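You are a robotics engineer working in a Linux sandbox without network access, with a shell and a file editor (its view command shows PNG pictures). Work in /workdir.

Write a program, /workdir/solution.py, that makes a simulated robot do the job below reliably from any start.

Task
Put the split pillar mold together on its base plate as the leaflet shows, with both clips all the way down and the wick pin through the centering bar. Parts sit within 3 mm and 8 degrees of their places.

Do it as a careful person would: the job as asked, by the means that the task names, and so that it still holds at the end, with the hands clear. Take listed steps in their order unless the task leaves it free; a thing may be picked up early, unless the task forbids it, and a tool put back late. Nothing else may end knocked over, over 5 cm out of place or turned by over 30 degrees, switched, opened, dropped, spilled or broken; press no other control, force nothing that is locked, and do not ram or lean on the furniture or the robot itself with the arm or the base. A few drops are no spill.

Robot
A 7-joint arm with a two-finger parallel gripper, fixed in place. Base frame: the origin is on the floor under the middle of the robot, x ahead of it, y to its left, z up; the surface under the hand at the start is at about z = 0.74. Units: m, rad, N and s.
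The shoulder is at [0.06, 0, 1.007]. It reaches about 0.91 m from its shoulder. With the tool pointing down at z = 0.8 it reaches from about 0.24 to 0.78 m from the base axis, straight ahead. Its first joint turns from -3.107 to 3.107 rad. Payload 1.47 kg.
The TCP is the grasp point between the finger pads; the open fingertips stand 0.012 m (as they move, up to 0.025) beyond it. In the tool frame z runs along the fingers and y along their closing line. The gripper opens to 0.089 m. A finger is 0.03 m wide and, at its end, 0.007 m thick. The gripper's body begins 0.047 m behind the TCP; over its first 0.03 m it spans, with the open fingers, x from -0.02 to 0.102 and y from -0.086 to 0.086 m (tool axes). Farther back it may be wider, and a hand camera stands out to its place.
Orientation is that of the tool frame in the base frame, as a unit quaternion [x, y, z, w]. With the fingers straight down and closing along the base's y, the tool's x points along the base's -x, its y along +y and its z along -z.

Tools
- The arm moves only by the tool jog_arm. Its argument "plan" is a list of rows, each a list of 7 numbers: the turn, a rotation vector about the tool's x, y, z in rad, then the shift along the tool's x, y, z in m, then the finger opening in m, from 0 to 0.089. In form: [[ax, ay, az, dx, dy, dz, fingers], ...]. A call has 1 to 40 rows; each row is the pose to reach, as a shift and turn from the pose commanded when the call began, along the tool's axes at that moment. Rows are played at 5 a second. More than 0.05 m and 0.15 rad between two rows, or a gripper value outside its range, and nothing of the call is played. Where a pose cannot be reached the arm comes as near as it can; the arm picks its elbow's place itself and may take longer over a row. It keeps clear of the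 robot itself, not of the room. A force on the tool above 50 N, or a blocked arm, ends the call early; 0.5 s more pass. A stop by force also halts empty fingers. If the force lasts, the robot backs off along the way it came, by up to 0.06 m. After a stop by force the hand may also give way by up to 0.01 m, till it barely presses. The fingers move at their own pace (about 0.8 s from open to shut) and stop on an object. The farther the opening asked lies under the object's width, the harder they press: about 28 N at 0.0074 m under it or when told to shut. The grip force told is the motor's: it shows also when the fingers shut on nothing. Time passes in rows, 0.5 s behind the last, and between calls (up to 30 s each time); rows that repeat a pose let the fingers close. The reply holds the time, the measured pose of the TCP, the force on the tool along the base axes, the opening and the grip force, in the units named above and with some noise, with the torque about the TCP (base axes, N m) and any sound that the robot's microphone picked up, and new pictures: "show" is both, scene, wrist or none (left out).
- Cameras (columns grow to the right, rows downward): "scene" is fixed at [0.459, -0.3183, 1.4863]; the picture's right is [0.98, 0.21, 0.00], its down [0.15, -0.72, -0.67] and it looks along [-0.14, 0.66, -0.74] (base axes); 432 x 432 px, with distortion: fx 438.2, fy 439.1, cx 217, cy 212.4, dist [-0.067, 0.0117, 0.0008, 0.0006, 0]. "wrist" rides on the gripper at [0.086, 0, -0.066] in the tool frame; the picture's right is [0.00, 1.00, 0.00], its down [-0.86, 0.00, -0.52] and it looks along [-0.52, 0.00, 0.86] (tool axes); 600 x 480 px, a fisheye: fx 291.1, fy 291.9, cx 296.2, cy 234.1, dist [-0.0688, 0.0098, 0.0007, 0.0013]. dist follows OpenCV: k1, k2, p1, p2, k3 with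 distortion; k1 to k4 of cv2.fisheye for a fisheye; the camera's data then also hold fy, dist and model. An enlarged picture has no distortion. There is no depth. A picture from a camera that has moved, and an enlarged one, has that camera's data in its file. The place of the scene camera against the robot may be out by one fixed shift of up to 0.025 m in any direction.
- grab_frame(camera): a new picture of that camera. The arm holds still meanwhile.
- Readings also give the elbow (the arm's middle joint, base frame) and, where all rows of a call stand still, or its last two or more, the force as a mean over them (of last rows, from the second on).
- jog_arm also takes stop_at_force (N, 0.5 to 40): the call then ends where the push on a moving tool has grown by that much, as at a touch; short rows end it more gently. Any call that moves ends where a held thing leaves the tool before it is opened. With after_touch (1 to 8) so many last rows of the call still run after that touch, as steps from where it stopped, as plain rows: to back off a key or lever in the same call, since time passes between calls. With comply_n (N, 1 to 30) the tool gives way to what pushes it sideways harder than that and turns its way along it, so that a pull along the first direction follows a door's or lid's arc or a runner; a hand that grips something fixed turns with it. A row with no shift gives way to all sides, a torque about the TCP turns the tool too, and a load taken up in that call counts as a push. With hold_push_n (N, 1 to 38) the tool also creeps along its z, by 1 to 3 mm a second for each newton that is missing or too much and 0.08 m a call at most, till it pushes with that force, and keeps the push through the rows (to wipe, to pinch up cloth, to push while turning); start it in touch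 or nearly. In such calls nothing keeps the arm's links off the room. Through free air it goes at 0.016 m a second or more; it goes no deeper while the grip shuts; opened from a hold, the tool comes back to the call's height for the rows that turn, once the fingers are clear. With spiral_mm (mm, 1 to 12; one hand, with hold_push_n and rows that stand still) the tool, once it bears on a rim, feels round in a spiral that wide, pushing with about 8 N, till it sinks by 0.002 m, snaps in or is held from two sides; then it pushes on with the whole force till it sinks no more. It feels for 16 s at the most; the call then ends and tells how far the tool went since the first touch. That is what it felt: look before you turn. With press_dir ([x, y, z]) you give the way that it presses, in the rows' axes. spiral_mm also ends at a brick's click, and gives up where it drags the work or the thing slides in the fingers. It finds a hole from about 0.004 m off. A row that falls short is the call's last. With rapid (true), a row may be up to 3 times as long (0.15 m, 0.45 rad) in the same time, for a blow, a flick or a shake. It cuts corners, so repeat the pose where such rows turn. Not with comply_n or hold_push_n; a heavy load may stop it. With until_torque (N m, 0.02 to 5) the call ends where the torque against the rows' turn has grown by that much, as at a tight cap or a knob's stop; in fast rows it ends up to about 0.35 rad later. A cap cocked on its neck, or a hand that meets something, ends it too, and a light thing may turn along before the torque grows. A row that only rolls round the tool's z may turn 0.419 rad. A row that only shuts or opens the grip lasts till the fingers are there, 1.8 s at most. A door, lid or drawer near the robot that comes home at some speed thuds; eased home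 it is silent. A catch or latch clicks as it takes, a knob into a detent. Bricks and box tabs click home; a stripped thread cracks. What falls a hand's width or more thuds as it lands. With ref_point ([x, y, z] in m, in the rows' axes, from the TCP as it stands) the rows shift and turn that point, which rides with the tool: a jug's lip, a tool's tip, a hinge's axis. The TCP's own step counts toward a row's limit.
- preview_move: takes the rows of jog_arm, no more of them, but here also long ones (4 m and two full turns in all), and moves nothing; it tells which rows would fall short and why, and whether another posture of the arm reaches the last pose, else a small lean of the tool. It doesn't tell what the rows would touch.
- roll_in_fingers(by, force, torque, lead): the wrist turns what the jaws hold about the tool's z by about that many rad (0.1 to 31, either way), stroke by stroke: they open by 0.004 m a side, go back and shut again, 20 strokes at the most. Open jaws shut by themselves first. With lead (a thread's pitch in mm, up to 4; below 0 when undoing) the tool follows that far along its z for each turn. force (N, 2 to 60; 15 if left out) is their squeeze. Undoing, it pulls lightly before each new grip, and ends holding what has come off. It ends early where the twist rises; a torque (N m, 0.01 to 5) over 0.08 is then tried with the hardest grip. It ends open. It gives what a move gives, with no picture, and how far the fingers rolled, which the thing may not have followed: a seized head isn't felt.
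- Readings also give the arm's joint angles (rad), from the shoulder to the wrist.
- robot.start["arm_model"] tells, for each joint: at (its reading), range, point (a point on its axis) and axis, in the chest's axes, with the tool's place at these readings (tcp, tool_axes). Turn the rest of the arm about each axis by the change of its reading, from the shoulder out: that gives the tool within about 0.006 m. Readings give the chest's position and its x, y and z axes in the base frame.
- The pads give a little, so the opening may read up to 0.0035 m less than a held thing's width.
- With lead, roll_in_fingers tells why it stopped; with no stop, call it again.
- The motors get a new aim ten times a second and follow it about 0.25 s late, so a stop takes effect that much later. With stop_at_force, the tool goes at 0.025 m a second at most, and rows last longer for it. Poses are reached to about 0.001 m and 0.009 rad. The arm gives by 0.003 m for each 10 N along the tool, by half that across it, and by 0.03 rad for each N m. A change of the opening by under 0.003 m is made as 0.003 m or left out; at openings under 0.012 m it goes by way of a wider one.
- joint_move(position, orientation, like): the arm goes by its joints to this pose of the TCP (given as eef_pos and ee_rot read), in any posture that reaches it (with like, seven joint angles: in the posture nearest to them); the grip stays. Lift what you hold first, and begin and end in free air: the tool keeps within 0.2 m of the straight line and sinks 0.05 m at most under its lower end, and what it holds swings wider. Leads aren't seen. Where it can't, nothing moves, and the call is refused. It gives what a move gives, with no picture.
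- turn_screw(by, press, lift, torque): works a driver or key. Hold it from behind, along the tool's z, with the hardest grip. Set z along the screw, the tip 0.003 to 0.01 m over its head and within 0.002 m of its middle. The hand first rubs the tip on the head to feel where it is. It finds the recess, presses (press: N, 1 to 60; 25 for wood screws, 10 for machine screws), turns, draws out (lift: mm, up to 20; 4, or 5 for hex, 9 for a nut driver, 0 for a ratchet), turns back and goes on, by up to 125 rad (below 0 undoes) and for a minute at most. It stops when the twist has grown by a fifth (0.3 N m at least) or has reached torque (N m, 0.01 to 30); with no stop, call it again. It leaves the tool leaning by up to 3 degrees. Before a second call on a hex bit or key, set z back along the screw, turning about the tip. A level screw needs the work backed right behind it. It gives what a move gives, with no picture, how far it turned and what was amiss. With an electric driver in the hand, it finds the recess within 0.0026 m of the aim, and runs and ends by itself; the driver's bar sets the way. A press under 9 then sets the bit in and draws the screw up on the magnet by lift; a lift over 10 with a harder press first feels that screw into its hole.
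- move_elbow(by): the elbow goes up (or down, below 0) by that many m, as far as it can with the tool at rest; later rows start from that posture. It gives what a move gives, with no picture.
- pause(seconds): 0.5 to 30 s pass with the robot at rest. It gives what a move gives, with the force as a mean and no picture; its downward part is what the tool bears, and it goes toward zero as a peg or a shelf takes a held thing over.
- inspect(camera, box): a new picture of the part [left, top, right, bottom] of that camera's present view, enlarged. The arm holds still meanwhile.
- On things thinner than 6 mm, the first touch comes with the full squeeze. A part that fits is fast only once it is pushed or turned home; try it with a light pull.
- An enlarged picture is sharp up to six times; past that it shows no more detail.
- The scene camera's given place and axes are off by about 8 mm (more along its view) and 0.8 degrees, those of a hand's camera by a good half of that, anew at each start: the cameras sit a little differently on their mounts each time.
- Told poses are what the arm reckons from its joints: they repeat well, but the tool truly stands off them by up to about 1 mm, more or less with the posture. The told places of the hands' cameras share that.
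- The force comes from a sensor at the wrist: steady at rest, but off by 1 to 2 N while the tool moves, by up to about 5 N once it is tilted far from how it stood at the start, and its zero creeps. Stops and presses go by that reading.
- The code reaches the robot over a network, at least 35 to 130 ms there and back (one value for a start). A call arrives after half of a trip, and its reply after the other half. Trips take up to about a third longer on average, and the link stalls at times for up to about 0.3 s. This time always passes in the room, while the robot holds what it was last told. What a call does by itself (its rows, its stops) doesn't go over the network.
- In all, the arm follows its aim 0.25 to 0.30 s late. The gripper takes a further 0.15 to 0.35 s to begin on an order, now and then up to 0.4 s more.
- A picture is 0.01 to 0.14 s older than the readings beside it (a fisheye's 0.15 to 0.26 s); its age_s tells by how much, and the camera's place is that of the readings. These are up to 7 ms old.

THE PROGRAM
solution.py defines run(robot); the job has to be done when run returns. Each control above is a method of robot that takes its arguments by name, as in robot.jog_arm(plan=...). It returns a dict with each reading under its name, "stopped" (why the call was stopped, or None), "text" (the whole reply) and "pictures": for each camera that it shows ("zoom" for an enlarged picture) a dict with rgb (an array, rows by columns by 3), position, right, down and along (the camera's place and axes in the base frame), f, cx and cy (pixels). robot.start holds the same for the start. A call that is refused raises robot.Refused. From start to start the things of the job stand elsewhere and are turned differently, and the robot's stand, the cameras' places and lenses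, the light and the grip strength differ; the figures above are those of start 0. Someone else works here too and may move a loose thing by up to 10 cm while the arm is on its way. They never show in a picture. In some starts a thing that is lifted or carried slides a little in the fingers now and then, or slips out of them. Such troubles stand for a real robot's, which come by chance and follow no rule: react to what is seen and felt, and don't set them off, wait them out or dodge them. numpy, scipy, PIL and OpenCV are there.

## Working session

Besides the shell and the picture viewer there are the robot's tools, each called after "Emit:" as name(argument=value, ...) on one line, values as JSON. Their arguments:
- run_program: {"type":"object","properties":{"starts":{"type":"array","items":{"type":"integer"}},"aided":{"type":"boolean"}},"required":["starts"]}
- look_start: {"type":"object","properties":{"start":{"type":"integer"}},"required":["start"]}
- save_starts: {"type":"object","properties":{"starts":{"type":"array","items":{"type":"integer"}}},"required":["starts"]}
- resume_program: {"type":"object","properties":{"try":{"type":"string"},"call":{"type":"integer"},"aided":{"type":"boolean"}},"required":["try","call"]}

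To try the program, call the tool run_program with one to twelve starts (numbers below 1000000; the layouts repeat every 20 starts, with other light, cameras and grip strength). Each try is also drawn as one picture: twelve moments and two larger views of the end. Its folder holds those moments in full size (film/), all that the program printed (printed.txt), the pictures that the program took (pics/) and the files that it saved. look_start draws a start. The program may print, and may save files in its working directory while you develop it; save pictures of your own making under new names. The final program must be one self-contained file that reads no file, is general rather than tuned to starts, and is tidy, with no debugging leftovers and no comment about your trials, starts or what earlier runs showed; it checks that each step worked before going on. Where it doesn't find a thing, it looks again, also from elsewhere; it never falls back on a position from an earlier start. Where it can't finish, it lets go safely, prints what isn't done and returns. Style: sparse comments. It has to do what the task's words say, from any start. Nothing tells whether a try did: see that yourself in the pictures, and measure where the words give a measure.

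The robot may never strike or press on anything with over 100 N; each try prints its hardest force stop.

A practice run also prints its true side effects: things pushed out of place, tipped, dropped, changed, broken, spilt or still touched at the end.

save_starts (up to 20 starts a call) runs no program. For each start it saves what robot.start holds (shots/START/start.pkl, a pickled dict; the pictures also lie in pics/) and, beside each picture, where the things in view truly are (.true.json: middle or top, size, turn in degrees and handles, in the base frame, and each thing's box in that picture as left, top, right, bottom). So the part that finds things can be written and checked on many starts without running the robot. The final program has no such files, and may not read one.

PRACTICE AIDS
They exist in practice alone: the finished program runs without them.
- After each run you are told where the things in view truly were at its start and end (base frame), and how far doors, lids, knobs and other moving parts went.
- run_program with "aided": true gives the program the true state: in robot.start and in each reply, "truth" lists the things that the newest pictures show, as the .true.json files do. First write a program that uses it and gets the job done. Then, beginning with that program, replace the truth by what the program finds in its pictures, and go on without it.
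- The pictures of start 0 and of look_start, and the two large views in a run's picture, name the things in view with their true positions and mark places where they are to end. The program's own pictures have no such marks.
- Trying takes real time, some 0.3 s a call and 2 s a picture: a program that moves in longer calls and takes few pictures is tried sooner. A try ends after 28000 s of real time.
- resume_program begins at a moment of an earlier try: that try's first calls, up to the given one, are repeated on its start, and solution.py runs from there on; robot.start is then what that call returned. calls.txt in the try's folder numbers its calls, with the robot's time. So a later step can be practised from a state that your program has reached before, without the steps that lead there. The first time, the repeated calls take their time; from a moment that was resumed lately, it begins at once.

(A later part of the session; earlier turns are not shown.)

```bash
cd /workdir; for s in 10 15; do awk '/choose ---- wick/{f=1} /choose ---- half/{f=0} f' runs/037_start$s/trace.txt | grep -v "see base\|play True\|matches\|see seal\|see wick" | cut -c1-150 | head -34; echo; done
```

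```text
  158 choose ---- wick pin seat cost 0.0 lean 0.0 -> 0.0 
  175 see_standing True o 0.0040 at [ -1.1  -0.1 100.7] axis [ 0.  -0.1] bias -0.4 0.75 #36 
SLID wick pin 18 -0.5 true [  3.9   0.  118.8] [-0.5 -0.1]
  158 pick o 0.0040 
  183 route z 0.877..0.892 n 10 
  185 see_held True o 0.0040 at [ -6.9  -0.1 126.1] axis [ 2.3 -0. ] bias -0.4 0.25 0.35 #39 
  190 see_held True o 0.0040 at [ -6.7   0.1 130.2] axis [ 2.2 -0.1] bias -0.4 0.37 0.37 #43 
  193 see_held True o 0.0040 at [ -6.5  -0.  134.1] axis [ 2. -0.] bias -0.4 0.36 0.37 #47 
  197 see_held True o 0.0040 at [ -6.2   0.  138.6] axis [ 1.8 -0. ] bias -0.4 0.37 0.37 #51 
  201 see_held True o 0.0040 at [ -5.9   0.3 141.4] axis [ 1.7 -0.2] bias -0.4 0.37 0.37 #55 
  201 touch_down 0.0 11.0 -> -8.2 
  208 see_standing True o 0.0040 at [ -0.2   1.2 125.5] axis [-3.1 -0.2] bias -0.7 0.42 #58 
  201 gauge_pin gauge [ -0.2   1.2 125.5] 
  210 route z 0.916..0.916 n 1 
  211 see_held True o 0.0040 at [ -6.9   2.6 154. ] axis [-0.8 -0.8] bias -0.7 0.30 0.38 #61 
  216 see_held True o 0.0040 at [ -6.8   2.1 155.4] axis [-0.9 -0.6] bias -0.7 0.33 0.37 #65 
  216 touch_down 0.0 0.0 -> -8.3 
  183 insert wick pin short -8.3 (cpu 14)
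  227 inspect_seat wick pin SEAT None wick pin [ 0.9  1.4 -8.3  0.3 -0.2  0.2] #73 0.17/163 0.15/163 
  246 examine wick pin 0.56 [473.9 394.4 772.2] -148.9 tilt 91 #79 
  236 find_again again wick pin [473.9 394.4 772.2] -148.9 tilt 91 (cpu 4)
  183 place NOT PLACED wick pin (cpu 18)
  263 choose ---- wick pin aside cost 30.3 lean 11.0 -> 8.0 (cpu 5)
  285 see_standing True o 0.0040 at [-102.5   -0.9   -0.2] axis [55.9 -0.1] bias 0.0 0.82 #82 
  263 pick o 0.0040 
  287 route z 0.790..0.887 n 26 
  294 play False z 0.7660 F [0.1, -0.4, 0.8] o 0.0040 stopped in row 14: the force on the tool changed by as much as was ask  
  306 examine wick pin 0.55 [209.5 389.5 753.8] -161.6 tilt 95 #86 (cpu 5)
  321 choose ---- wick pin seat cost 12.6 lean 49.0 -> 46.0 
  351 see_standing True o 0.0040 at [49.7 -0.1 80.2] axis [-41.2  -0.3] bias 1.8 0.58 #89 
  321 pick o 0.0040 
  353 route z 0.809..0.902 n 55 
  376 see_held True o 0.0040 at [49.4 -0.3 79.9] axis [-41.2  -0.1] bias 1.8 0.62 #90 
  378 see_held True o 0.0040 at [49.4 -0.3 79.8] axis [-41.1  -0.1] bias 1.8 0.61 #92 

  113 choose ---- wick pin seat cost 0.0 lean 0.0 -> 0.0 
  129 see_standing True o 0.0039 at [ -0.4  -0.1 100.4] axis [-0.1 -0.1] bias -0.5 0.68 #30 
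SLID wick pin 32 -3.9 true [  5.    0.3 132.5] [-3.8 -0.3]
  113 pick o 0.0039 
  136 route z 0.862..0.891 n 16 
  140 see_held True o 0.0039 at [ -0.4  -0.1 100.4] axis [-0.1 -0.1] bias -0.5 0.17 0.30 #33 
  144 see_held True o 0.0039 at [  9.8   1.1 141.2] axis [-3.5 -0.6] bias -0.5 0.18 0.32 #37 
  148 see_held True o 0.0039 at [ 30.    0.4 108.5] axis [-15.8  -0.4] bias -0.5 0.29 0.41 #41 
  151 see_held True o 0.0039 at [ 30.    0.4 108.5] axis [-15.8  -0.4] bias -0.5 0.20 0.19 #45 
  154 play False z 0.8698 F [-0.1, -0.2, -0.5] o 0.0039 stopped in row 19: the force on the tool changed by as much as was ask  
  151 touch_down 0.0 11.0 -> -3.7 
  158 see_standing NOT HELD wick pin o 0.0039 at [34.4  0.4 95. ] axis [-21.   -0.4] bias 0.0 0.28 #48 
  151 gauge_pin gauge [34.4  0.4 95. ] 
  160 route z 0.892..0.892 n 1 
  162 see_held True o 0.0039 at [34.4  0.4 95. ] axis [-21.   -0.4] bias 0.0 0.10 0.20 #51 
  167 see_held True o 0.0039 at [34.4  0.4 95. ] axis [-21.   -0.4] bias 0.0 0.12 0.20 #55 
  170 play False z 0.8709 F [-0.6, -0.1, 0.3] o 0.0039 stopped in row 14: the force on the tool changed by as much as was ask  
  167 touch_down 0.0 0.0 -> 8.9 
  176 see_held True o 0.0039 at [34.4  0.4 95. ] axis [-21.   -0.4] bias 0.0 0.11 0.20 #60 
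  180 play False z 0.8718 F [-0.4, 0.2, 0.4] o 0.0039 stopped in row 13: the force on the tool changed by as much as was ask  
  176 touch_down 0.0 11.0 -> 9.8 
  183 see_standing NOT HELD wick pin o 0.0039 at [33.7  0.4 97.2] axis [-20.1  -0.4] bias 0.0 0.14 #63 
  176 gauge_pin gauge [33.7  0.4 97.2] 
  185 route z 0.894..0.894 n 1 
  186 see_held True o 0.0039 at [33.7  0.4 97.2] axis [-20.1  -0.4] bias 0.0 0.11 0.22 #66 
  190 see_held True o 0.0039 at [33.7  0.4 97.2] axis [-20.1  -0.4] bias 0.0 0.12 0.21 #70 
  193 play False z 0.8709 F [-0.5, 0.0, 0.1] o 0.0039 stopped in row 14: the force on the tool changed by as much as was ask  
  190 touch_down 0.0 0.0 -> 7.1 
  200 see_held True o 0.0039 at [33.7  0.4 97.2] axis [-20.1  -0.4] bias 0.0 0.12 0.20 #75 
  203 play False z 0.8718 F [-0.6, 0.3, 0.8] o 0.0039 stopped in row 13: the force on the tool changed by as much as was ask  
  200 touch_down 0.0 11.0 -> 8.0 
  206 see_standing NOT HELD wick pin o 0.0039 at [33.7  0.4 97.2] axis [-20.2  -0.4] bias 0.0 0.18 #78 
  200 gauge_pin gauge [33.7  0.4 97.2] 
  208 route z 0.894..0.894 n 1 
```

```bash
cd /workdir; for s in 6 15; do awk '/choose ---- clip/{f=1} /choose ---- collar/{f=0} f' runs/037_start$s/trace.txt | grep -v "see base\|play \|matches\|see clip" | cut -c1-130 | grep -B32 REFUSED | head -22; echo; done; grep -A12 "choose ---- cent" runs/037_start3/trace.txt | grep -v "play True" | cut -c1-150; tail -12 runs/037_start3/trace.txt | cut -c1-150
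```

```text
  371 inspect_seat clip True [0.3 1.2 2.4 0.  0.3 1.3] #85 0.85/199 0.85/199 
  328 place ok 
  372 choose ---- clip seat cost 2.6 lean 0.0 -> 0.0 
  392 see_standing True o 0.0177 at [-8.4  0.3 54.6] axis [ 0.  -0.5] bias -1.2 0.72 #88 
SLID clip 17 -5.9 true [ 1.5  0.7 72.1] [-5.8 -0.1]
  372 pick o 0.0177 
  400 route z 0.816..0.929 n 23 
  406 see_held True o 0.0177 at [ 1.5  0.5 72. ] axis [-5.5 -0.4] bias -1.2 0.18 0.80 #91 
  409 see_held True o 0.0177 at [ 1.5  0.5 72. ] axis [-5.5 -0.3] bias -1.2 0.79 #93 
  409 touch_down 0.0 0.0 -> 31.6 
  420 see_held True o 0.0177 at [ 1.4  0.4 72. ] axis [-5.4 -0.2] bias -1.2 0.80 #95 
  420 touch_down 0.0 0.0 -> 31.6 
  431 see_held True o 0.0177 at [ 1.4  0.4 72. ] axis [-5.3 -0.2] bias -1.2 0.79 #97 
  431 touch_down -1.5 0.0 -> 60.4 
  438 see_held True o 0.0177 at [ 1.4  0.4 72. ] axis [-5.3 -0.2] bias -1.2 0.80 #99 
  438 touch_down 1.5 0.0 -> 32.0 
  449 see_held True o 0.0177 at [ 1.3  0.4 72. ] axis [-5.3 -0.2] bias -1.2 0.80 #101 
  449 touch_down 0.0 -1.5 -> 58.8 
  457 see_held True o 0.0177 at [ 1.3  0.4 71.9] axis [-5.2 -0.2] bias -1.2 0.80 #103 
  457 touch_down 0.0 1.5 -> 31.9 
  468 see_held True o 0.0177 at [ 1.3  0.3 71.9] axis [-5.2 -0.1] bias -1.2 0.80 #105 
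  468 touch_down 3.0 0.0 -> 34.0 

  614 choose ---- clip seat cost 3.1 lean 0.0 -> 0.0 
  630 see_standing True o 0.0177 at [-7.7 -0.2 55.3] axis [ 0.1 -0. ] bias -0.3 0.73 #271 
SLID clip 16 6.2 true [-9.2 -0.1 71. ] [ 6.2 -0.2]
  614 pick o 0.0177 
  637 route z 0.818..0.970 n 39 
  646 see_held True o 0.0177 at [-9.8  0.1 71.8] axis [ 5.9 -0.3] bias -0.3 0.32 0.72 #274 
  650 see_held True o 0.0177 at [-10.1   0.   72. ] axis [ 6.3 -0.3] bias -0.3 0.62 0.59 #278 
  650 touch_down 0.0 0.0 -> 17.0 
  664 see_held True o 0.0177 at [-11.3  -0.   71.9] axis [ 7.5 -0.2] bias -0.3 0.63 #280 
  664 touch_down 0.0 0.0 -> 18.6 
  677 see_held True o 0.0177 at [-12.7  -0.1  71.7] axis [ 9.  -0.1] bias -0.3 0.61 0.58 #284 
  677 touch_down -1.5 0.0 -> 58.6 
  686 see_held True o 0.0177 at [-12.6  -0.1  71.5] axis [ 9. -0.] bias -0.3 0.63 #286 
  686 touch_down 1.5 0.0 -> 20.9 
  698 see_held True o 0.0177 at [-13.3  -0.1  71.4] axis [ 9.8 -0. ] bias -0.3 0.63 #288 
  698 touch_down 0.0 -1.5 -> 57.1 
  705 see_held True o 0.0177 at [-13.3  -0.2  71.3] axis [9.8 0. ] bias -0.3 0.62 #290 
  705 touch_down 0.0 1.5 -> 57.3 
  713 see_held True o 0.0177 at [-13.3  -0.2  71.3] axis [9.9 0. ] bias -0.3 0.62 0.59 #294 
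  713 touch_down -1.5 -1.5 -> 59.2 
  721 see_held True o 0.0177 at [-13.2  -0.2  71.2] axis [9.9 0. ] bias -0.3 0.62 0.59 #298 
  721 touch_down 1.5 -1.5 -> 23.1 

  573 choose ---- centering bar seat cost 0.1 lean 0.0 -> 0.0 
  582 see centering bar True [480.3 318.7 740. ] 129.7 #125 0.76/127 0.76/127 
  585 see centering bar True [479.9 319.  740. ] 129.7 #126 0.72/127 0.72/127 
  590 see_standing True o 0.0161 at [-0.2  0.8 32.7] axis [-0.  -0.1] bias -1.0 0.77 #127 
SLID centering bar 4 5.0 true [-5.   0.2 37.1] [5.1 0. ]
  573 pick o 0.0161 
  597 route z 0.798..0.948 n 22 
  603 see_held True o 0.0161 at [-1.7  0.8 33.7] axis [ 4.3 -0.1] bias -1.0 0.75 #128 
  603 see base plate True [368.2 425.8 740. ] 160.4 #129 0.81/106 0.81/106 
  605 see_held True o 0.0161 at [-2.   0.8 33.9] axis [ 4.7 -0.1] bias -1.0 0.75 #130 
  635 matches centering bar #137 0.29 [367.4 425.9 863.4] 160.4; 0.21 [588.  474.4 756.7] 180.0 tilt 180; 0.17 [463.2 600.9 748. ] 142.2 tilt 90; 0.16
  635 examine centering bar 0.68 [367.5 426.4 864.1] 160.3 #141 (cpu 3)
  627 find_again again centering bar [367.5 426.4 864.1] 160.3 (cpu 5)
  597 place ok (cpu 6)
  660 see base plate True [368.1 425.8 740. ] 160.6 #142 0.75/97 0.75/97 
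  661 see base plate True [368.1 425.8 740. ] 160.6 #143 0.74/96 0.74/96 
  660 inspect_seat clip True [0.  0.8 0.2 0.4 0.1 2.2] #144 0.71/199 0.72/199 
  663 see base plate True [368.1 425.8 740. ] 160.6 #145 0.74/96 0.74/96 
  666 see base plate True [368.  425.5 740. ] 160.4 #147 0.82/103 0.82/103 
  661 inspect_seat clip True [ 0.2  0.  -0.8 -0.4 -0.5  0.8] #148 0.68/199 0.68/199 
  668 see base plate True [368.  425.5 740. ] 160.4 #149 0.82/103 0.82/103 
  666 inspect_seat centering bar True [ 0.  -0.8  0.3 -0.4 -0.2 -0.1] #150 0.78/102 0.78/102 
```

```bash
cd /workdir/dev; ls -la; wc -l p*.py; cat build.sh; ls ../runs | tail -20
```

```text
total 150248
drwxr-xr-x 3 agent agent      4096 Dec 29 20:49 .
drwxr-xr-x 9 agent agent      4096 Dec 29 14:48 ..
-rw-r--r-- 1 agent agent      1300 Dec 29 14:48 b1.py
-rw-r--r-- 1 agent agent       807 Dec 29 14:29 b2.py
-rw-r--r-- 1 agent agent      1443 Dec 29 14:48 b3.py
-rw-r--r-- 1 agent agent      1351 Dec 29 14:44 b4.py
-rw-r--r-- 1 agent agent       428 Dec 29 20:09 big.py
-rwxr-xr-x 1 agent agent       279 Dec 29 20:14 build.sh
-rw-r--r-- 1 agent agent      1406 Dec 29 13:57 c1.py
-rw-r--r-- 1 agent agent       972 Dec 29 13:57 c2.py
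-rw-r--r-- 1 agent agent      1281 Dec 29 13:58 c3.py
-rw-r--r-- 1 agent agent 141578054 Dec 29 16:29 cases.pkl
-rw-r--r-- 1 agent agent      1742 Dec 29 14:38 common.py
-rw-r--r-- 1 agent agent      1704 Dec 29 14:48 d1.py
-rw-r--r-- 1 agent agent       375 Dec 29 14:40 d2.py
-rw-r--r-- 1 agent agent      6050 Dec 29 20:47 dbg.py
-rw-r--r-- 1 agent agent       844 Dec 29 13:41 e1.py
-rw-r--r-- 1 agent agent      4197 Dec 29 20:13 e2.py
-rw-r--r-- 1 agent agent       926 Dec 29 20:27 e3.py
-rw-r--r-- 1 agent agent      4387 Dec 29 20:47 e4.py
-rw-r--r-- 1 agent agent      1161 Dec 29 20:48 e5.py
-rw-r--r-- 1 agent agent       226 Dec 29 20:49 e6.py
-rw-r--r-- 1 agent agent       111 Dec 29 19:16 ed.py
-rw-r--r-- 1 agent agent      2767 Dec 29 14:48 ev.py
-rw-r--r-- 1 agent agent       781 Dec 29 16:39 g1.py
-rw-r--r-- 1 agent agent       985 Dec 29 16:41 g2.py
-rw-r--r-- 1 agent agent      1091 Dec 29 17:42 g3.py
-rw-r--r-- 1 agent agent       541 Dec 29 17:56 g4.py
-rw-r--r-- 1 agent agent       743 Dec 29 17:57 g5.py
-rw-r--r-- 1 agent agent      1012 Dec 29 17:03 inj.py
-rw-r--r-- 1 agent agent      1004 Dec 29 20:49 inj2.py
-rw-r--r-- 1 agent agent      3423 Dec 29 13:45 lib0.py
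-rw-r--r-- 1 agent agent      1337 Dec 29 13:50 m1.py
-rw-r--r-- 1 agent agent       631 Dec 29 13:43 mont.py
drwxr-xr-x 4 agent agent      4096 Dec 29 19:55 old
-rw-r--r-- 1 agent agent      3804 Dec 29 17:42 p1_core.py
-rw-r--r-- 1 agent agent      7452 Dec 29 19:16 p2_fit.py
-rw-r--r-- 1 agent agent      9092 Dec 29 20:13 p3_shapes.py
-rw-r--r-- 1 agent agent     11126 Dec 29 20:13 p4_arm.py
-rw-r--r-- 1 agent agent      9190 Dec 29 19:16 p5_find.py
-rw-r--r-- 1 agent agent      7400 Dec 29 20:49 p6_parts.py
-rw-r--r-- 1 agent agent     13752 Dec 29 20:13 p7_bench.py
-rw-r--r-- 1 agent agent     12035 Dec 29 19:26 p8_plan.py
-rw-r--r-- 1 agent agent     18692 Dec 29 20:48 p9_job.py
-rw-r--r-- 1 agent agent  11919127 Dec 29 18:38 pincases.pkl
-rw-r--r-- 1 agent agent       792 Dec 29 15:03 sv.py
-rw-r--r-- 1 agent agent      2344 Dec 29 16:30 t_any.py
-rw-r--r-- 1 agent agent      5727 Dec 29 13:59 t_arm.py
-rw-r--r-- 1 agent agent      7553 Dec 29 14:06 t_arm2.py
-rw-r--r-- 1 agent agent       961 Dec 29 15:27 t_arm3.py
-rw-r--r-- 1 agent agent      3909 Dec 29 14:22 t_cal.py
-rw-r--r-- 1 agent agent      2825 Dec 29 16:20 t_drop.py
-rw-r--r-- 1 agent agent      1294 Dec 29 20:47 t_held.py
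-rw-r--r-- 1 agent agent      1574 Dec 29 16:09 t_lay.py
-rw-r--r-- 1 agent agent       873 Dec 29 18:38 t_pin.py
-rw-r--r-- 1 agent agent       997 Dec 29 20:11 t_pin2.py
-rw-r--r-- 1 agent agent       468 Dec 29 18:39 t_pin3.py
-rw-r--r-- 1 agent agent      2914 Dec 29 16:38 t_plan.py
-rw-r--r-- 1 agent agent      1536 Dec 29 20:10 t_plate.py
-rw-r--r-- 1 agent agent      1779 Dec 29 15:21 t_press.py
-rw-r--r-- 1 agent agent      2883 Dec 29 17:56 t_regrip.py
-rw-r--r-- 1 agent agent       269 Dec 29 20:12 t_roll.py
-rw-r--r-- 1 agent agent      1475 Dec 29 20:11 t_seal.py
-rw-r--r-- 1 agent agent       643 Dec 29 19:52 t_slides.py
-rw-r--r-- 1 agent agent      1008 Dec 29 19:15 t_state.py
-rw-r--r-- 1 agent agent      1482 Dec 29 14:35 t_survey.py
-rw-r--r-- 1 agent agent      1287 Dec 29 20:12 t_track.py
  131 p1_core.py
  156 p2_fit.py
  191 p3_shapes.py
  244 p4_arm.py
  181 p5_find.py
  144 p6_parts.py
  270 p7_bench.py
  198 p8_plan.py
  372 p9_job.py
 1887 total
#!/bin/bash
cd /workdir/dev
if [ "$1" = final ]; then cat p[0-9]_*.py > ../solution.py
elif [ -n "$1" ]; then (cat p[0-9]_*.py dbg.py $1.py; echo "$2") > ../solution.py
else cat p[0-9]_*.py dbg.py > ../solution.py; fi
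python3 -m py_compile ../solution.py && wc -l ../solution.py
033_start78
033_start79
034_start61
034_start63
034_start68
034_start78
035_start11
035_start4
035_start63
035_start78
036_start16
036_start18
036_start2
036_start9
037_start0
037_start10
037_start13
037_start15
037_start3
037_start6
```

```bash
cd /workdir/dev; cat p9_job.py
```

```text
# ---------------------------------------------------------------- the job

class Job(Bench):
    def __init__(self, robot):
        super().__init__(robot)
        self.plan = self.bias = self.stood = None

    def slipped(self, X, v):
        """The pose X in the hand after a shift and a turn about the pads, along the level axes of the hand."""
        tool = self.arm.tool
        pad = inv(tool) @ upright(*apply(tool, (0, 0, 0.015)), heading_of(tool))
        return pad @ nudge(np.asarray(v, float)) @ inv(pad) @ X

    def picture_held(self, X, margin=0.008):
        arm, kind = self.arm, self.held.kind
        shown = kind.corners if kind is not PIN or leaning(arm.tool) else box((-13, 13), (-13, 13), (-15, 55)) * MM
        return arm.look(apply(arm.tool @ X, shown), margin)

    def fit_held(self, view, X, shift=(0.003, 0.0003, 0.003), tilt=(0.01, 0.04, 0.02)):
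        """Fits the held part to a picture, beginning at the pose X in the hand, with this much play.

        One picture tells the distance badly; the last parameter is its error, which adds to the known bias.
        """
        kind, eye, blockers = self.held.kind, inv(self.arm.mount), fingers(view)
        ray = apply(eye @ X, kind.corners.mean(0))
        ray /= np.linalg.norm(ray)
        seen = lambda x: shifted(eye @ self.slipped(X, x[:6]), ray * (self.bias + x[6]))
        fit = Fit(lambda x: [(view, kind.shape, seen(x), blockers)], [*shift, *tilt, 0.0017], 4 * MM)
        fit.pose = self.slipped(X, fit.x[:6])
        return fit

    def see_standing(self):
        """Measures the held part while it stands on something of known height. Returns whether it was made out."""
        self.bias = 0.0
        fit = self.fit_held(self.picture_held(self.in_hand), self.in_hand, (0.002, 0.002, 0.0002), (0.01, 0.004, 0.08))
        if fit.score < 0.75 * self.GOOD:
            return False
        self.stood, self.in_hand, self.bias = fit, fit.pose, fit.x[6]
        return True

    def see_held(self):
        """Measures how the held part sits in the fingers. If it fits badly, the ways it may have slid are tried."""
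        kind, X = self.held.kind, self.stood.pose
        best = self.fit_held(self.picture_held(self.in_hand), self.in_hand,
                             (0.0003, 0.0003, 0.003), (0.01, 0.005 if kind is PIN else 0.04, 0.02))
        if best.score < 0.85 * self.stood.score:
            view = self.picture_held(X, 0.035)
            gripped = reach_of_fingers(self.arm.opening) - apply(X, kind.corners)[:, 2].min()
            guesses = product(np.arange(0, min(gripped, 0.045), 0.005), (0, 0.1, -0.1, 0.22, -0.22),
                              (0, 0.09, -0.09) if kind is HALF else (0,))
            fits = [(self.fit_held(view, self.slipped(self.slipped(X, (0, 0, -z, 0, 0, 0)), (0, 0, 0, 0, pitch, 0))
                                   @ upright(0, 0, 0, spin)), abs(pitch)) for z, pitch, spin in guesses]
            X = max(fits, key=lambda f: f[0].score * f[0].framed - 0.3 * f[1])[0].pose
            other = self.fit_held(self.picture_held(X), X)
            if other.score > best.score + 0.05:
                best = other
        if best.score > 0.75 * self.GOOD:
            self.in_hand = best.pose

    def depth(self, H, part):
        """How far the fingers of the hand at H reach below the top of a part."""
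        tips = apply(H, box((-15, 15), (0,), (25,)) * MM)
        return apply(part.pose, part.kind.corners)[:, 2].max() - tips[:, 2].min()

    def pick(self, part, plan):
        """Takes a part up. Returns whether it is in the hand."""
        arm, before = self.arm, part.pose
        at = lambda lift: shifted(part.pose @ plan.hand, UP * lift)
        depth = self.depth(at(0), part)
        there = self.go(self.over(at(0))) and arm.lower(at(depth + 0.04), grip=plan.grip.gap, hold=2)
        there = there and self.see(part, 4 * MM)
        there = there and arm.lower(at(depth + 0.012), hold=2) and self.see(part, 2 * MM)
        if there and arm.move(at(depth + 0.008)):
            if not arm.move(at(0), step=0.004, stop_at_force=6):
                there = arm.tool[2, 3] < at(0.002)[2, 3] and arm.move(shifted(arm.aim, UP * 0.002))
            if there:
                arm.move(grip=0, hold=3)
                self.held, self.plan, self.in_hand = part, plan, inv(arm.tool) @ part.pose
                if abs(arm.opening - plan.grip.width) < 0.002 and (self.see_standing() or not plan.seat):
                    arm.holding = arm.opening
                    arm.move(shifted(arm.aim, UP * 0.02), step=0.005)
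                    return True
                self.release()
            arm.move(shifted(arm.aim, UP * (depth + 0.02)), step=0.01)
        part.misses.append(before)
        self.rise()
        arm.move(grip=OPEN, hold=2)
        self.find_again(part, part.middle)
        return False

    def carry(self, H):
        """Takes the held part to over the hand pose H."""
        path = self.chain.solve(H) is not None and Planner(self, self.held).route(H)
        if not (path and self.arm.follow(path) or self.go(self.over(H))):
            raise GiveUp(f'the arm cannot take the {self.held.kind.name} to its place')

    def release(self):
        """Opens the fingers and lifts them off the part."""
        arm, part = self.arm, self.held
        part.pose = arm.tool @ self.in_hand
        arm.move(grip=self.plan.grip.gap, hold=3)
        self.held = None
        arm.move(shifted(arm.aim, UP * (self.depth(arm.aim, part) + 0.03)), step=0.015)

    def put_down(self, T):
        """Sets the held part down at the pose T."""
        arm, H = self.arm, T @ inv(self.in_hand)
        self.carry(shifted(H, UP * 0.02))
        if not (arm.lower(shifted(H, UP * 0.02)) and arm.move(shifted(H, UP * -0.004), step=0.002, stop_at_force=5)):
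            arm.move(shifted(arm.aim, UP * 0.0005))
        self.release()
        self.rise()
        arm.move(grip=OPEN, hold=2)

    def over_seat(self, z, x=0.0, y=0.0, out=0.0):
        """The hand pose that holds the part z over its seat and `out` beside it, shifted by x and y of the hand.

        The second half leans outward, so that the pads keep off the first, and stays clear of it until it is low.
        """
        D = pose((0, out, z))
        if self.held.kind is HALF and any(p.seat for p in self.parts if p.kind is HALF):
            pads = apply(inv(self.in_hand), box((-15, 15), (0,), (12, 24)) * MM)
            lean = max(0, 0.001 - pads[:, 1].min()) / 0.088
            D = shifted(D, (0, 0.003 * (z > 0.015), 0)) @ about((0, 0.024, 0), pose(R=turn((-lean, 0, 0))))
        H = self.plate.pose @ self.plan.goal @ D @ inv(self.in_hand)
        return shifted(H, turn((0, 0, heading_of(H))) @ (x, y, 0))

    def line_up(self, hover):
        """Brings the held part to hang just over its seat, and measures both."""
        arm, kind = self.arm, self.held.kind
        for _ in range(6):
            if apart(arm.aim, self.over_seat(hover)) > 0.008:
                self.carry(self.over_seat(hover, out=0.06 * (kind is HALF)))
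                self.see_held()
                if not self.see_plate():
                    continue
                arm.move(self.over_seat(hover + max(0, (arm.aim - self.over_seat(hover))[2, 3])), step=0.012)
            arm.move(self.over_seat(hover), step=0.015, hold=2, **({'stop_at_force': 6} if kind is HALF else {}))
            self.see_held()
            if self.see_plate() and np.linalg.norm((arm.aim - self.over_seat(hover))[:3, 3]) < 0.003:
                if kind is PIN:
                    self.see(self.seats[0].part, 2 * MM)
                return
        raise GiveUp(f'the {kind.name} cannot be lined up with its place')

    def touch_down(self, seat, x, y):
        """Lowers the held part over its seat, shifted by x and y of the hand, until it touches. Returns its height."""
        self.arm.move(self.over_seat(seat.free + 0.01, x, y))
        for z in (0.017, 0.013, -0.008) if seat.kind is HALF else (-0.008,):
            if not self.arm.move(self.over_seat(z, x, y), step=0.002, stop_at_force=seat.force):
                break
        return (self.arm.tool - self.over_seat(0))[2, 3]

    def gauge_pin(self, seat):
        """Feels how far the pin has slid by standing its stub on the seal, beside the hole.

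        From above, a slide and a tilt look alike, so the stub is moved along the camera's line of sight.
        """
        arm, foot = self.arm, self.in_hand[:3, 3]
        error = self.touch_down(seat, 0, 0.011) - 0.008
        sight = foot - arm.mount[:3, 3]
        true = foot - sight * error / (arm.tool[2, :3] @ sight)
        shaft = apply(self.in_hand, self.plan.grip.point) - true
        self.in_hand = pose(true, turn(np.cross(self.in_hand[:3, 2], shaft / np.linalg.norm(shaft))) @ self.in_hand[:3, :3])
        self.see_standing()
        arm.move(shifted(arm.aim, UP * 0.02), step=0.005)

    def insert(self, seat):
        """Lowers the held part into its seat. Returns how high it then stands, or None if it does not go in.

        After two misses it tries a little aside, first next to where it has sunk deepest.
        """
        arm, hover = self.arm, seat.free + 0.01
        spots = lattice((-4.5, -3), (4.5, 3), 1.5) * MM
        bias, felt = np.linalg.norm(spots * (0.35, 0.8), axis=1), np.full(len(spots), np.inf)
        for attempt in range(12):
            hope = (felt + np.linalg.norm(spots - spots[:, None], axis=2)).min(1) if attempt > 1 else 0
            k = np.argmin(np.where(np.isinf(felt) | (attempt < 2), bias + hope, np.inf))
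            self.line_up(hover)
            if seat.kind is PIN and not leaning(arm.aim) and np.linalg.norm((self.in_hand - self.stood.pose)[:3, 3]) > 0.003:
                self.gauge_pin(seat)
                self.line_up(hover)
            height = felt[k] = self.touch_down(seat, *spots[k])
            if height < (0.0055 if seat.push_fit else 0.003):
                return height
            arm.move(shifted(arm.aim, UP * max(0.005, hover - height)), step=0.005)
        return None

    def press(self, seat):
        """Pushes a part home with the fingertips. Returns how high it then stands."""
        arm, kind, home = self.arm, seat.kind, self.plate.pose @ seat.pose
        opening, x = (0.0125, 0.008) if kind is CLIP else (0.02, 0.0)
        ways = [home @ s @ hand((x, 0, kind.height + reach_of_fingers(opening)), a) for s in kind.spins for a in (0, PI)]
        swing = lambda H: abs(wrap(heading_of(H) - heading_of(arm.aim)))
        H = next((H for H in sorted(ways, key=swing) if self.chain.solve(H) is not None), None)
        if H is None or (swing(H) > 0.3 or apart(H, arm.aim) > 0.04) and not self.go(self.over(H)):
            return np.inf
        arm.move(shifted(H, UP * 0.025), grip=opening, step=0.015, hold=3)
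        arm.move(shifted(H, UP * 0.008), step=0.01, hold=2)
        height = arm.push(H[2, 3], 38, 18)
        arm.move(shifted(H, UP * 0.002), step=0.004)
        arm.move(shifted(H, UP * 0.045), step=0.015)
        arm.move(grip=OPEN, hold=2)
        return height

    def place(self, part, seat):
        """Puts the held part in its seat and checks that it sits there. If it does not go in, it is put back."""
        height = self.insert(seat)
        if height is None:
            seat.refusals += 1
            if seat.refusals > 2:
                raise GiveUp(f'the {seat.kind.name} does not go into its place')
            part.misses.append(part.pose)
            self.put_down(part.pose)
            self.check_mold()
            self.find_again(part, part.middle)
            return
        self.release()
        if seat.push_fit:
            height = self.press(seat)
        sits = self.inspect_seat(part, self.plan.goal)
        if sits and height < 0.0022:
            part.pose, part.seat, seat.part = self.plate.pose @ seat.pose, seat, part
        else:
            part.misses.append(part.pose)
            self.find_again(part, part.middle)
            self.adopt(part)

    def adopt(self, part):
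        """Counts a part as placed if close pictures have shown it in an empty seat. A push fit is pressed home."""
        kind = part.kind
        ends = [(0, 0, 0), (0, 0, kind.height)] if kind.round else kind.corners
        for k, seat in enumerate(self.seats):
            if part.pose is None or part.seat or seat.kind is not kind or seat.part:
                continue
            home = self.plate.pose @ seat.pose
            off = min((np.abs(apply(home @ s, ends) - apply(part.pose, ends)).max(0) for s in kind.spins), key=max)
            if seat.push_fit and not any(s.part for s in self.seats[k:] if s.kind is not kind):
                sits = (off < (0.0025, 0.0025, 0.007)).all() and self.press(seat) < 0.0022
            else:
                sits = (off < (0.002, 0.002, 0.003)).all()
            if sits:
                part.pose, part.seat, seat.part = home, seat, part

    def check_mold(self):
        """Makes sure that the parts which could have been knocked out of their seats are still there."""
        placed = {kind: sum(p.kind is kind for p in self.parts if p.seat) for kind in (PIN, HALF, COLLAR, BAR)}
        hidden = {SEAL: placed[PIN], PIN: placed[HALF] > 1, HALF: placed[COLLAR], COLLAR: placed[BAR]}
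        self.go(self.over(hand(self.plate.middle, self.chain.azimuth(self.plate.middle) + PI)))
        self.arm.move()
        self.see_plate()
        astray = [p for p in self.parts if p.seat and not hidden.get(p.kind) and not self.inspect_seat(p, p.seat.pose)]
        for part in astray:
            part.seat.part = part.seat = part.pose = None
        for part in astray:
            self.find_again(part, self.plate.middle)
            self.adopt(part)

    def recover(self):
        """Takes stock after a part has slipped out of the fingers."""
        part, spot = self.held, apply(self.arm.tool @ self.in_hand, self.held.kind.shape.middle)
        print(f'The {part.kind.name} slipped out of the fingers; looking for it.')
        self.held = part.pose = None
        self.arm.move(grip=self.plan.grip.gap, hold=3)
        self.rise()
        self.arm.move(grip=OPEN, hold=2)
        self.check_mold()
        self.find_again(part, spot)
        self.adopt(part)

    def loose_near(self, spot, radius):
        """The loose parts that come this near to a spot, the nearest first."""
        gaps = {p: np.linalg.norm((apply(p.pose, p.kind.corners) - spot)[:, :2], axis=1).min()
                for p in self.parts if not p.seat and p.pose is not None}
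        return sorted((p for p in gaps if gaps[p] < radius), key=gaps.get)

    def way_out(self, part, seats):
        """The part to move, and the plan if a grip will do, so that this one can be taken or is out of the way."""
        plan = Planner(self, part).aside()
        for other in () if plan else self.loose_near(part.middle, 0.15):
            planner = Planner(self, part, ignoring=other)
            if other is not part and (any(map(planner.to_seat, seats)) or planner.aside()):
                return other, Planner(self, other).aside(keep_off=part.middle)
        return part, plan

    def choose(self, seats):
        """The part to move next towards filling these seats, and the plan for it if a grip will do."""
        parts = [p for p in self.parts if p.kind is seats[0].kind and not p.seat]
        for part in parts:
            if part.pose is None:
                self.find_again(part, self.plate.middle)
        planners = [Planner(self, p) for p in parts if p.pose is not None]
        if not planners:
            raise GiveUp(f'the {seats[0].kind.name} was not found')
        orders = [[(p.part, p.to_seat(s)) for p, s in zip(planners, order)] for order in (seats, seats[::-1])[:len(seats)]]
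        pairs = min(orders, key=lambda order: sum(plan.cost if plan else 100 for _, plan in order))
        on_plate = self.loose_near(self.plate.middle, 0.052)
        part, plan = min(pairs, key=lambda pair: (pair[0] not in on_plate, pair[1].cost if pair[1] else -1))
        for other in on_plate:
            if other is not part:
                return self.way_out(other, ())
        return (part, plan) if plan else self.way_out(part, seats)

    def shove(self, part):
        """Pushes a part that cannot be gripped a little way into the open."""
        arm, ends = self.arm, Planner(self, part).shove()
        if not (ends and self.go(self.over(ends[0]))):
            raise GiveUp(f'the hand cannot get at the {part.kind.name}')
        begin, end = ends
        arm.move(grip=0, hold=3)
        if arm.lower(shifted(begin, UP * (self.depth(begin, part) + 0.015))) and arm.move(begin, step=0.004, stop_at_force=5):
            arm.move(end, step=0.004, stop_at_force=8)
        travel = (arm.aim - begin)[:3, 3] * (1, 1, 0)
        arm.move(shifted(arm.aim, -0.08 * travel))
        part.pose = shifted(part.pose, travel)
        self.rise()
        arm.move(grip=OPEN, hold=2)

    def advance(self, seats):
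        part, plan = self.choose(seats)
        if not plan:
            self.shove(part)
        elif not self.pick(part, plan):
            return
        elif plan.seat:
            return self.place(part, plan.seat)
        else:
            self.put_down(plan.goal)
        score, part.pose = self.examine(part, part.pose)
        if score < self.GOOD:
            self.find_again(part, part.middle)

    def assemble(self):
        self.find_all()
        for _ in range(40):
            empty = [[seat for seat in step if not seat.part] for step in self.steps]
            if not any(empty):
                self.check_mold()
                if all(seat.part for seat in self.seats):
                    return
                continue
            try:
                self.advance(next(filter(None, empty)))
            except Slipped:
                self.recover()
        raise GiveUp('too many attempts have failed')

    def let_go(self):
        """Sets down what is in the hand, where it came from, and moves the hand clear."""
        if self.held:
            try:
                self.put_down(self.held.pose)
            except Slipped:
                self.held = None
        self.rise()
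        self.arm.move(grip=OPEN, hold=2)


def run(robot):
    job = Job(robot)
    try:
        job.assemble()
    except (GiveUp, robot.Refused) as reason:
        print('Stopped:', reason)
    try:
        job.let_go()
    except (GiveUp, robot.Refused) as reason:
        print('The hand could not be moved clear:', reason)
    missing = [seat.kind.name for seat in job.seats if not seat.part]
    print('Not in place: ' + ', '.join(missing) if missing else 'The mold is put together.')
```

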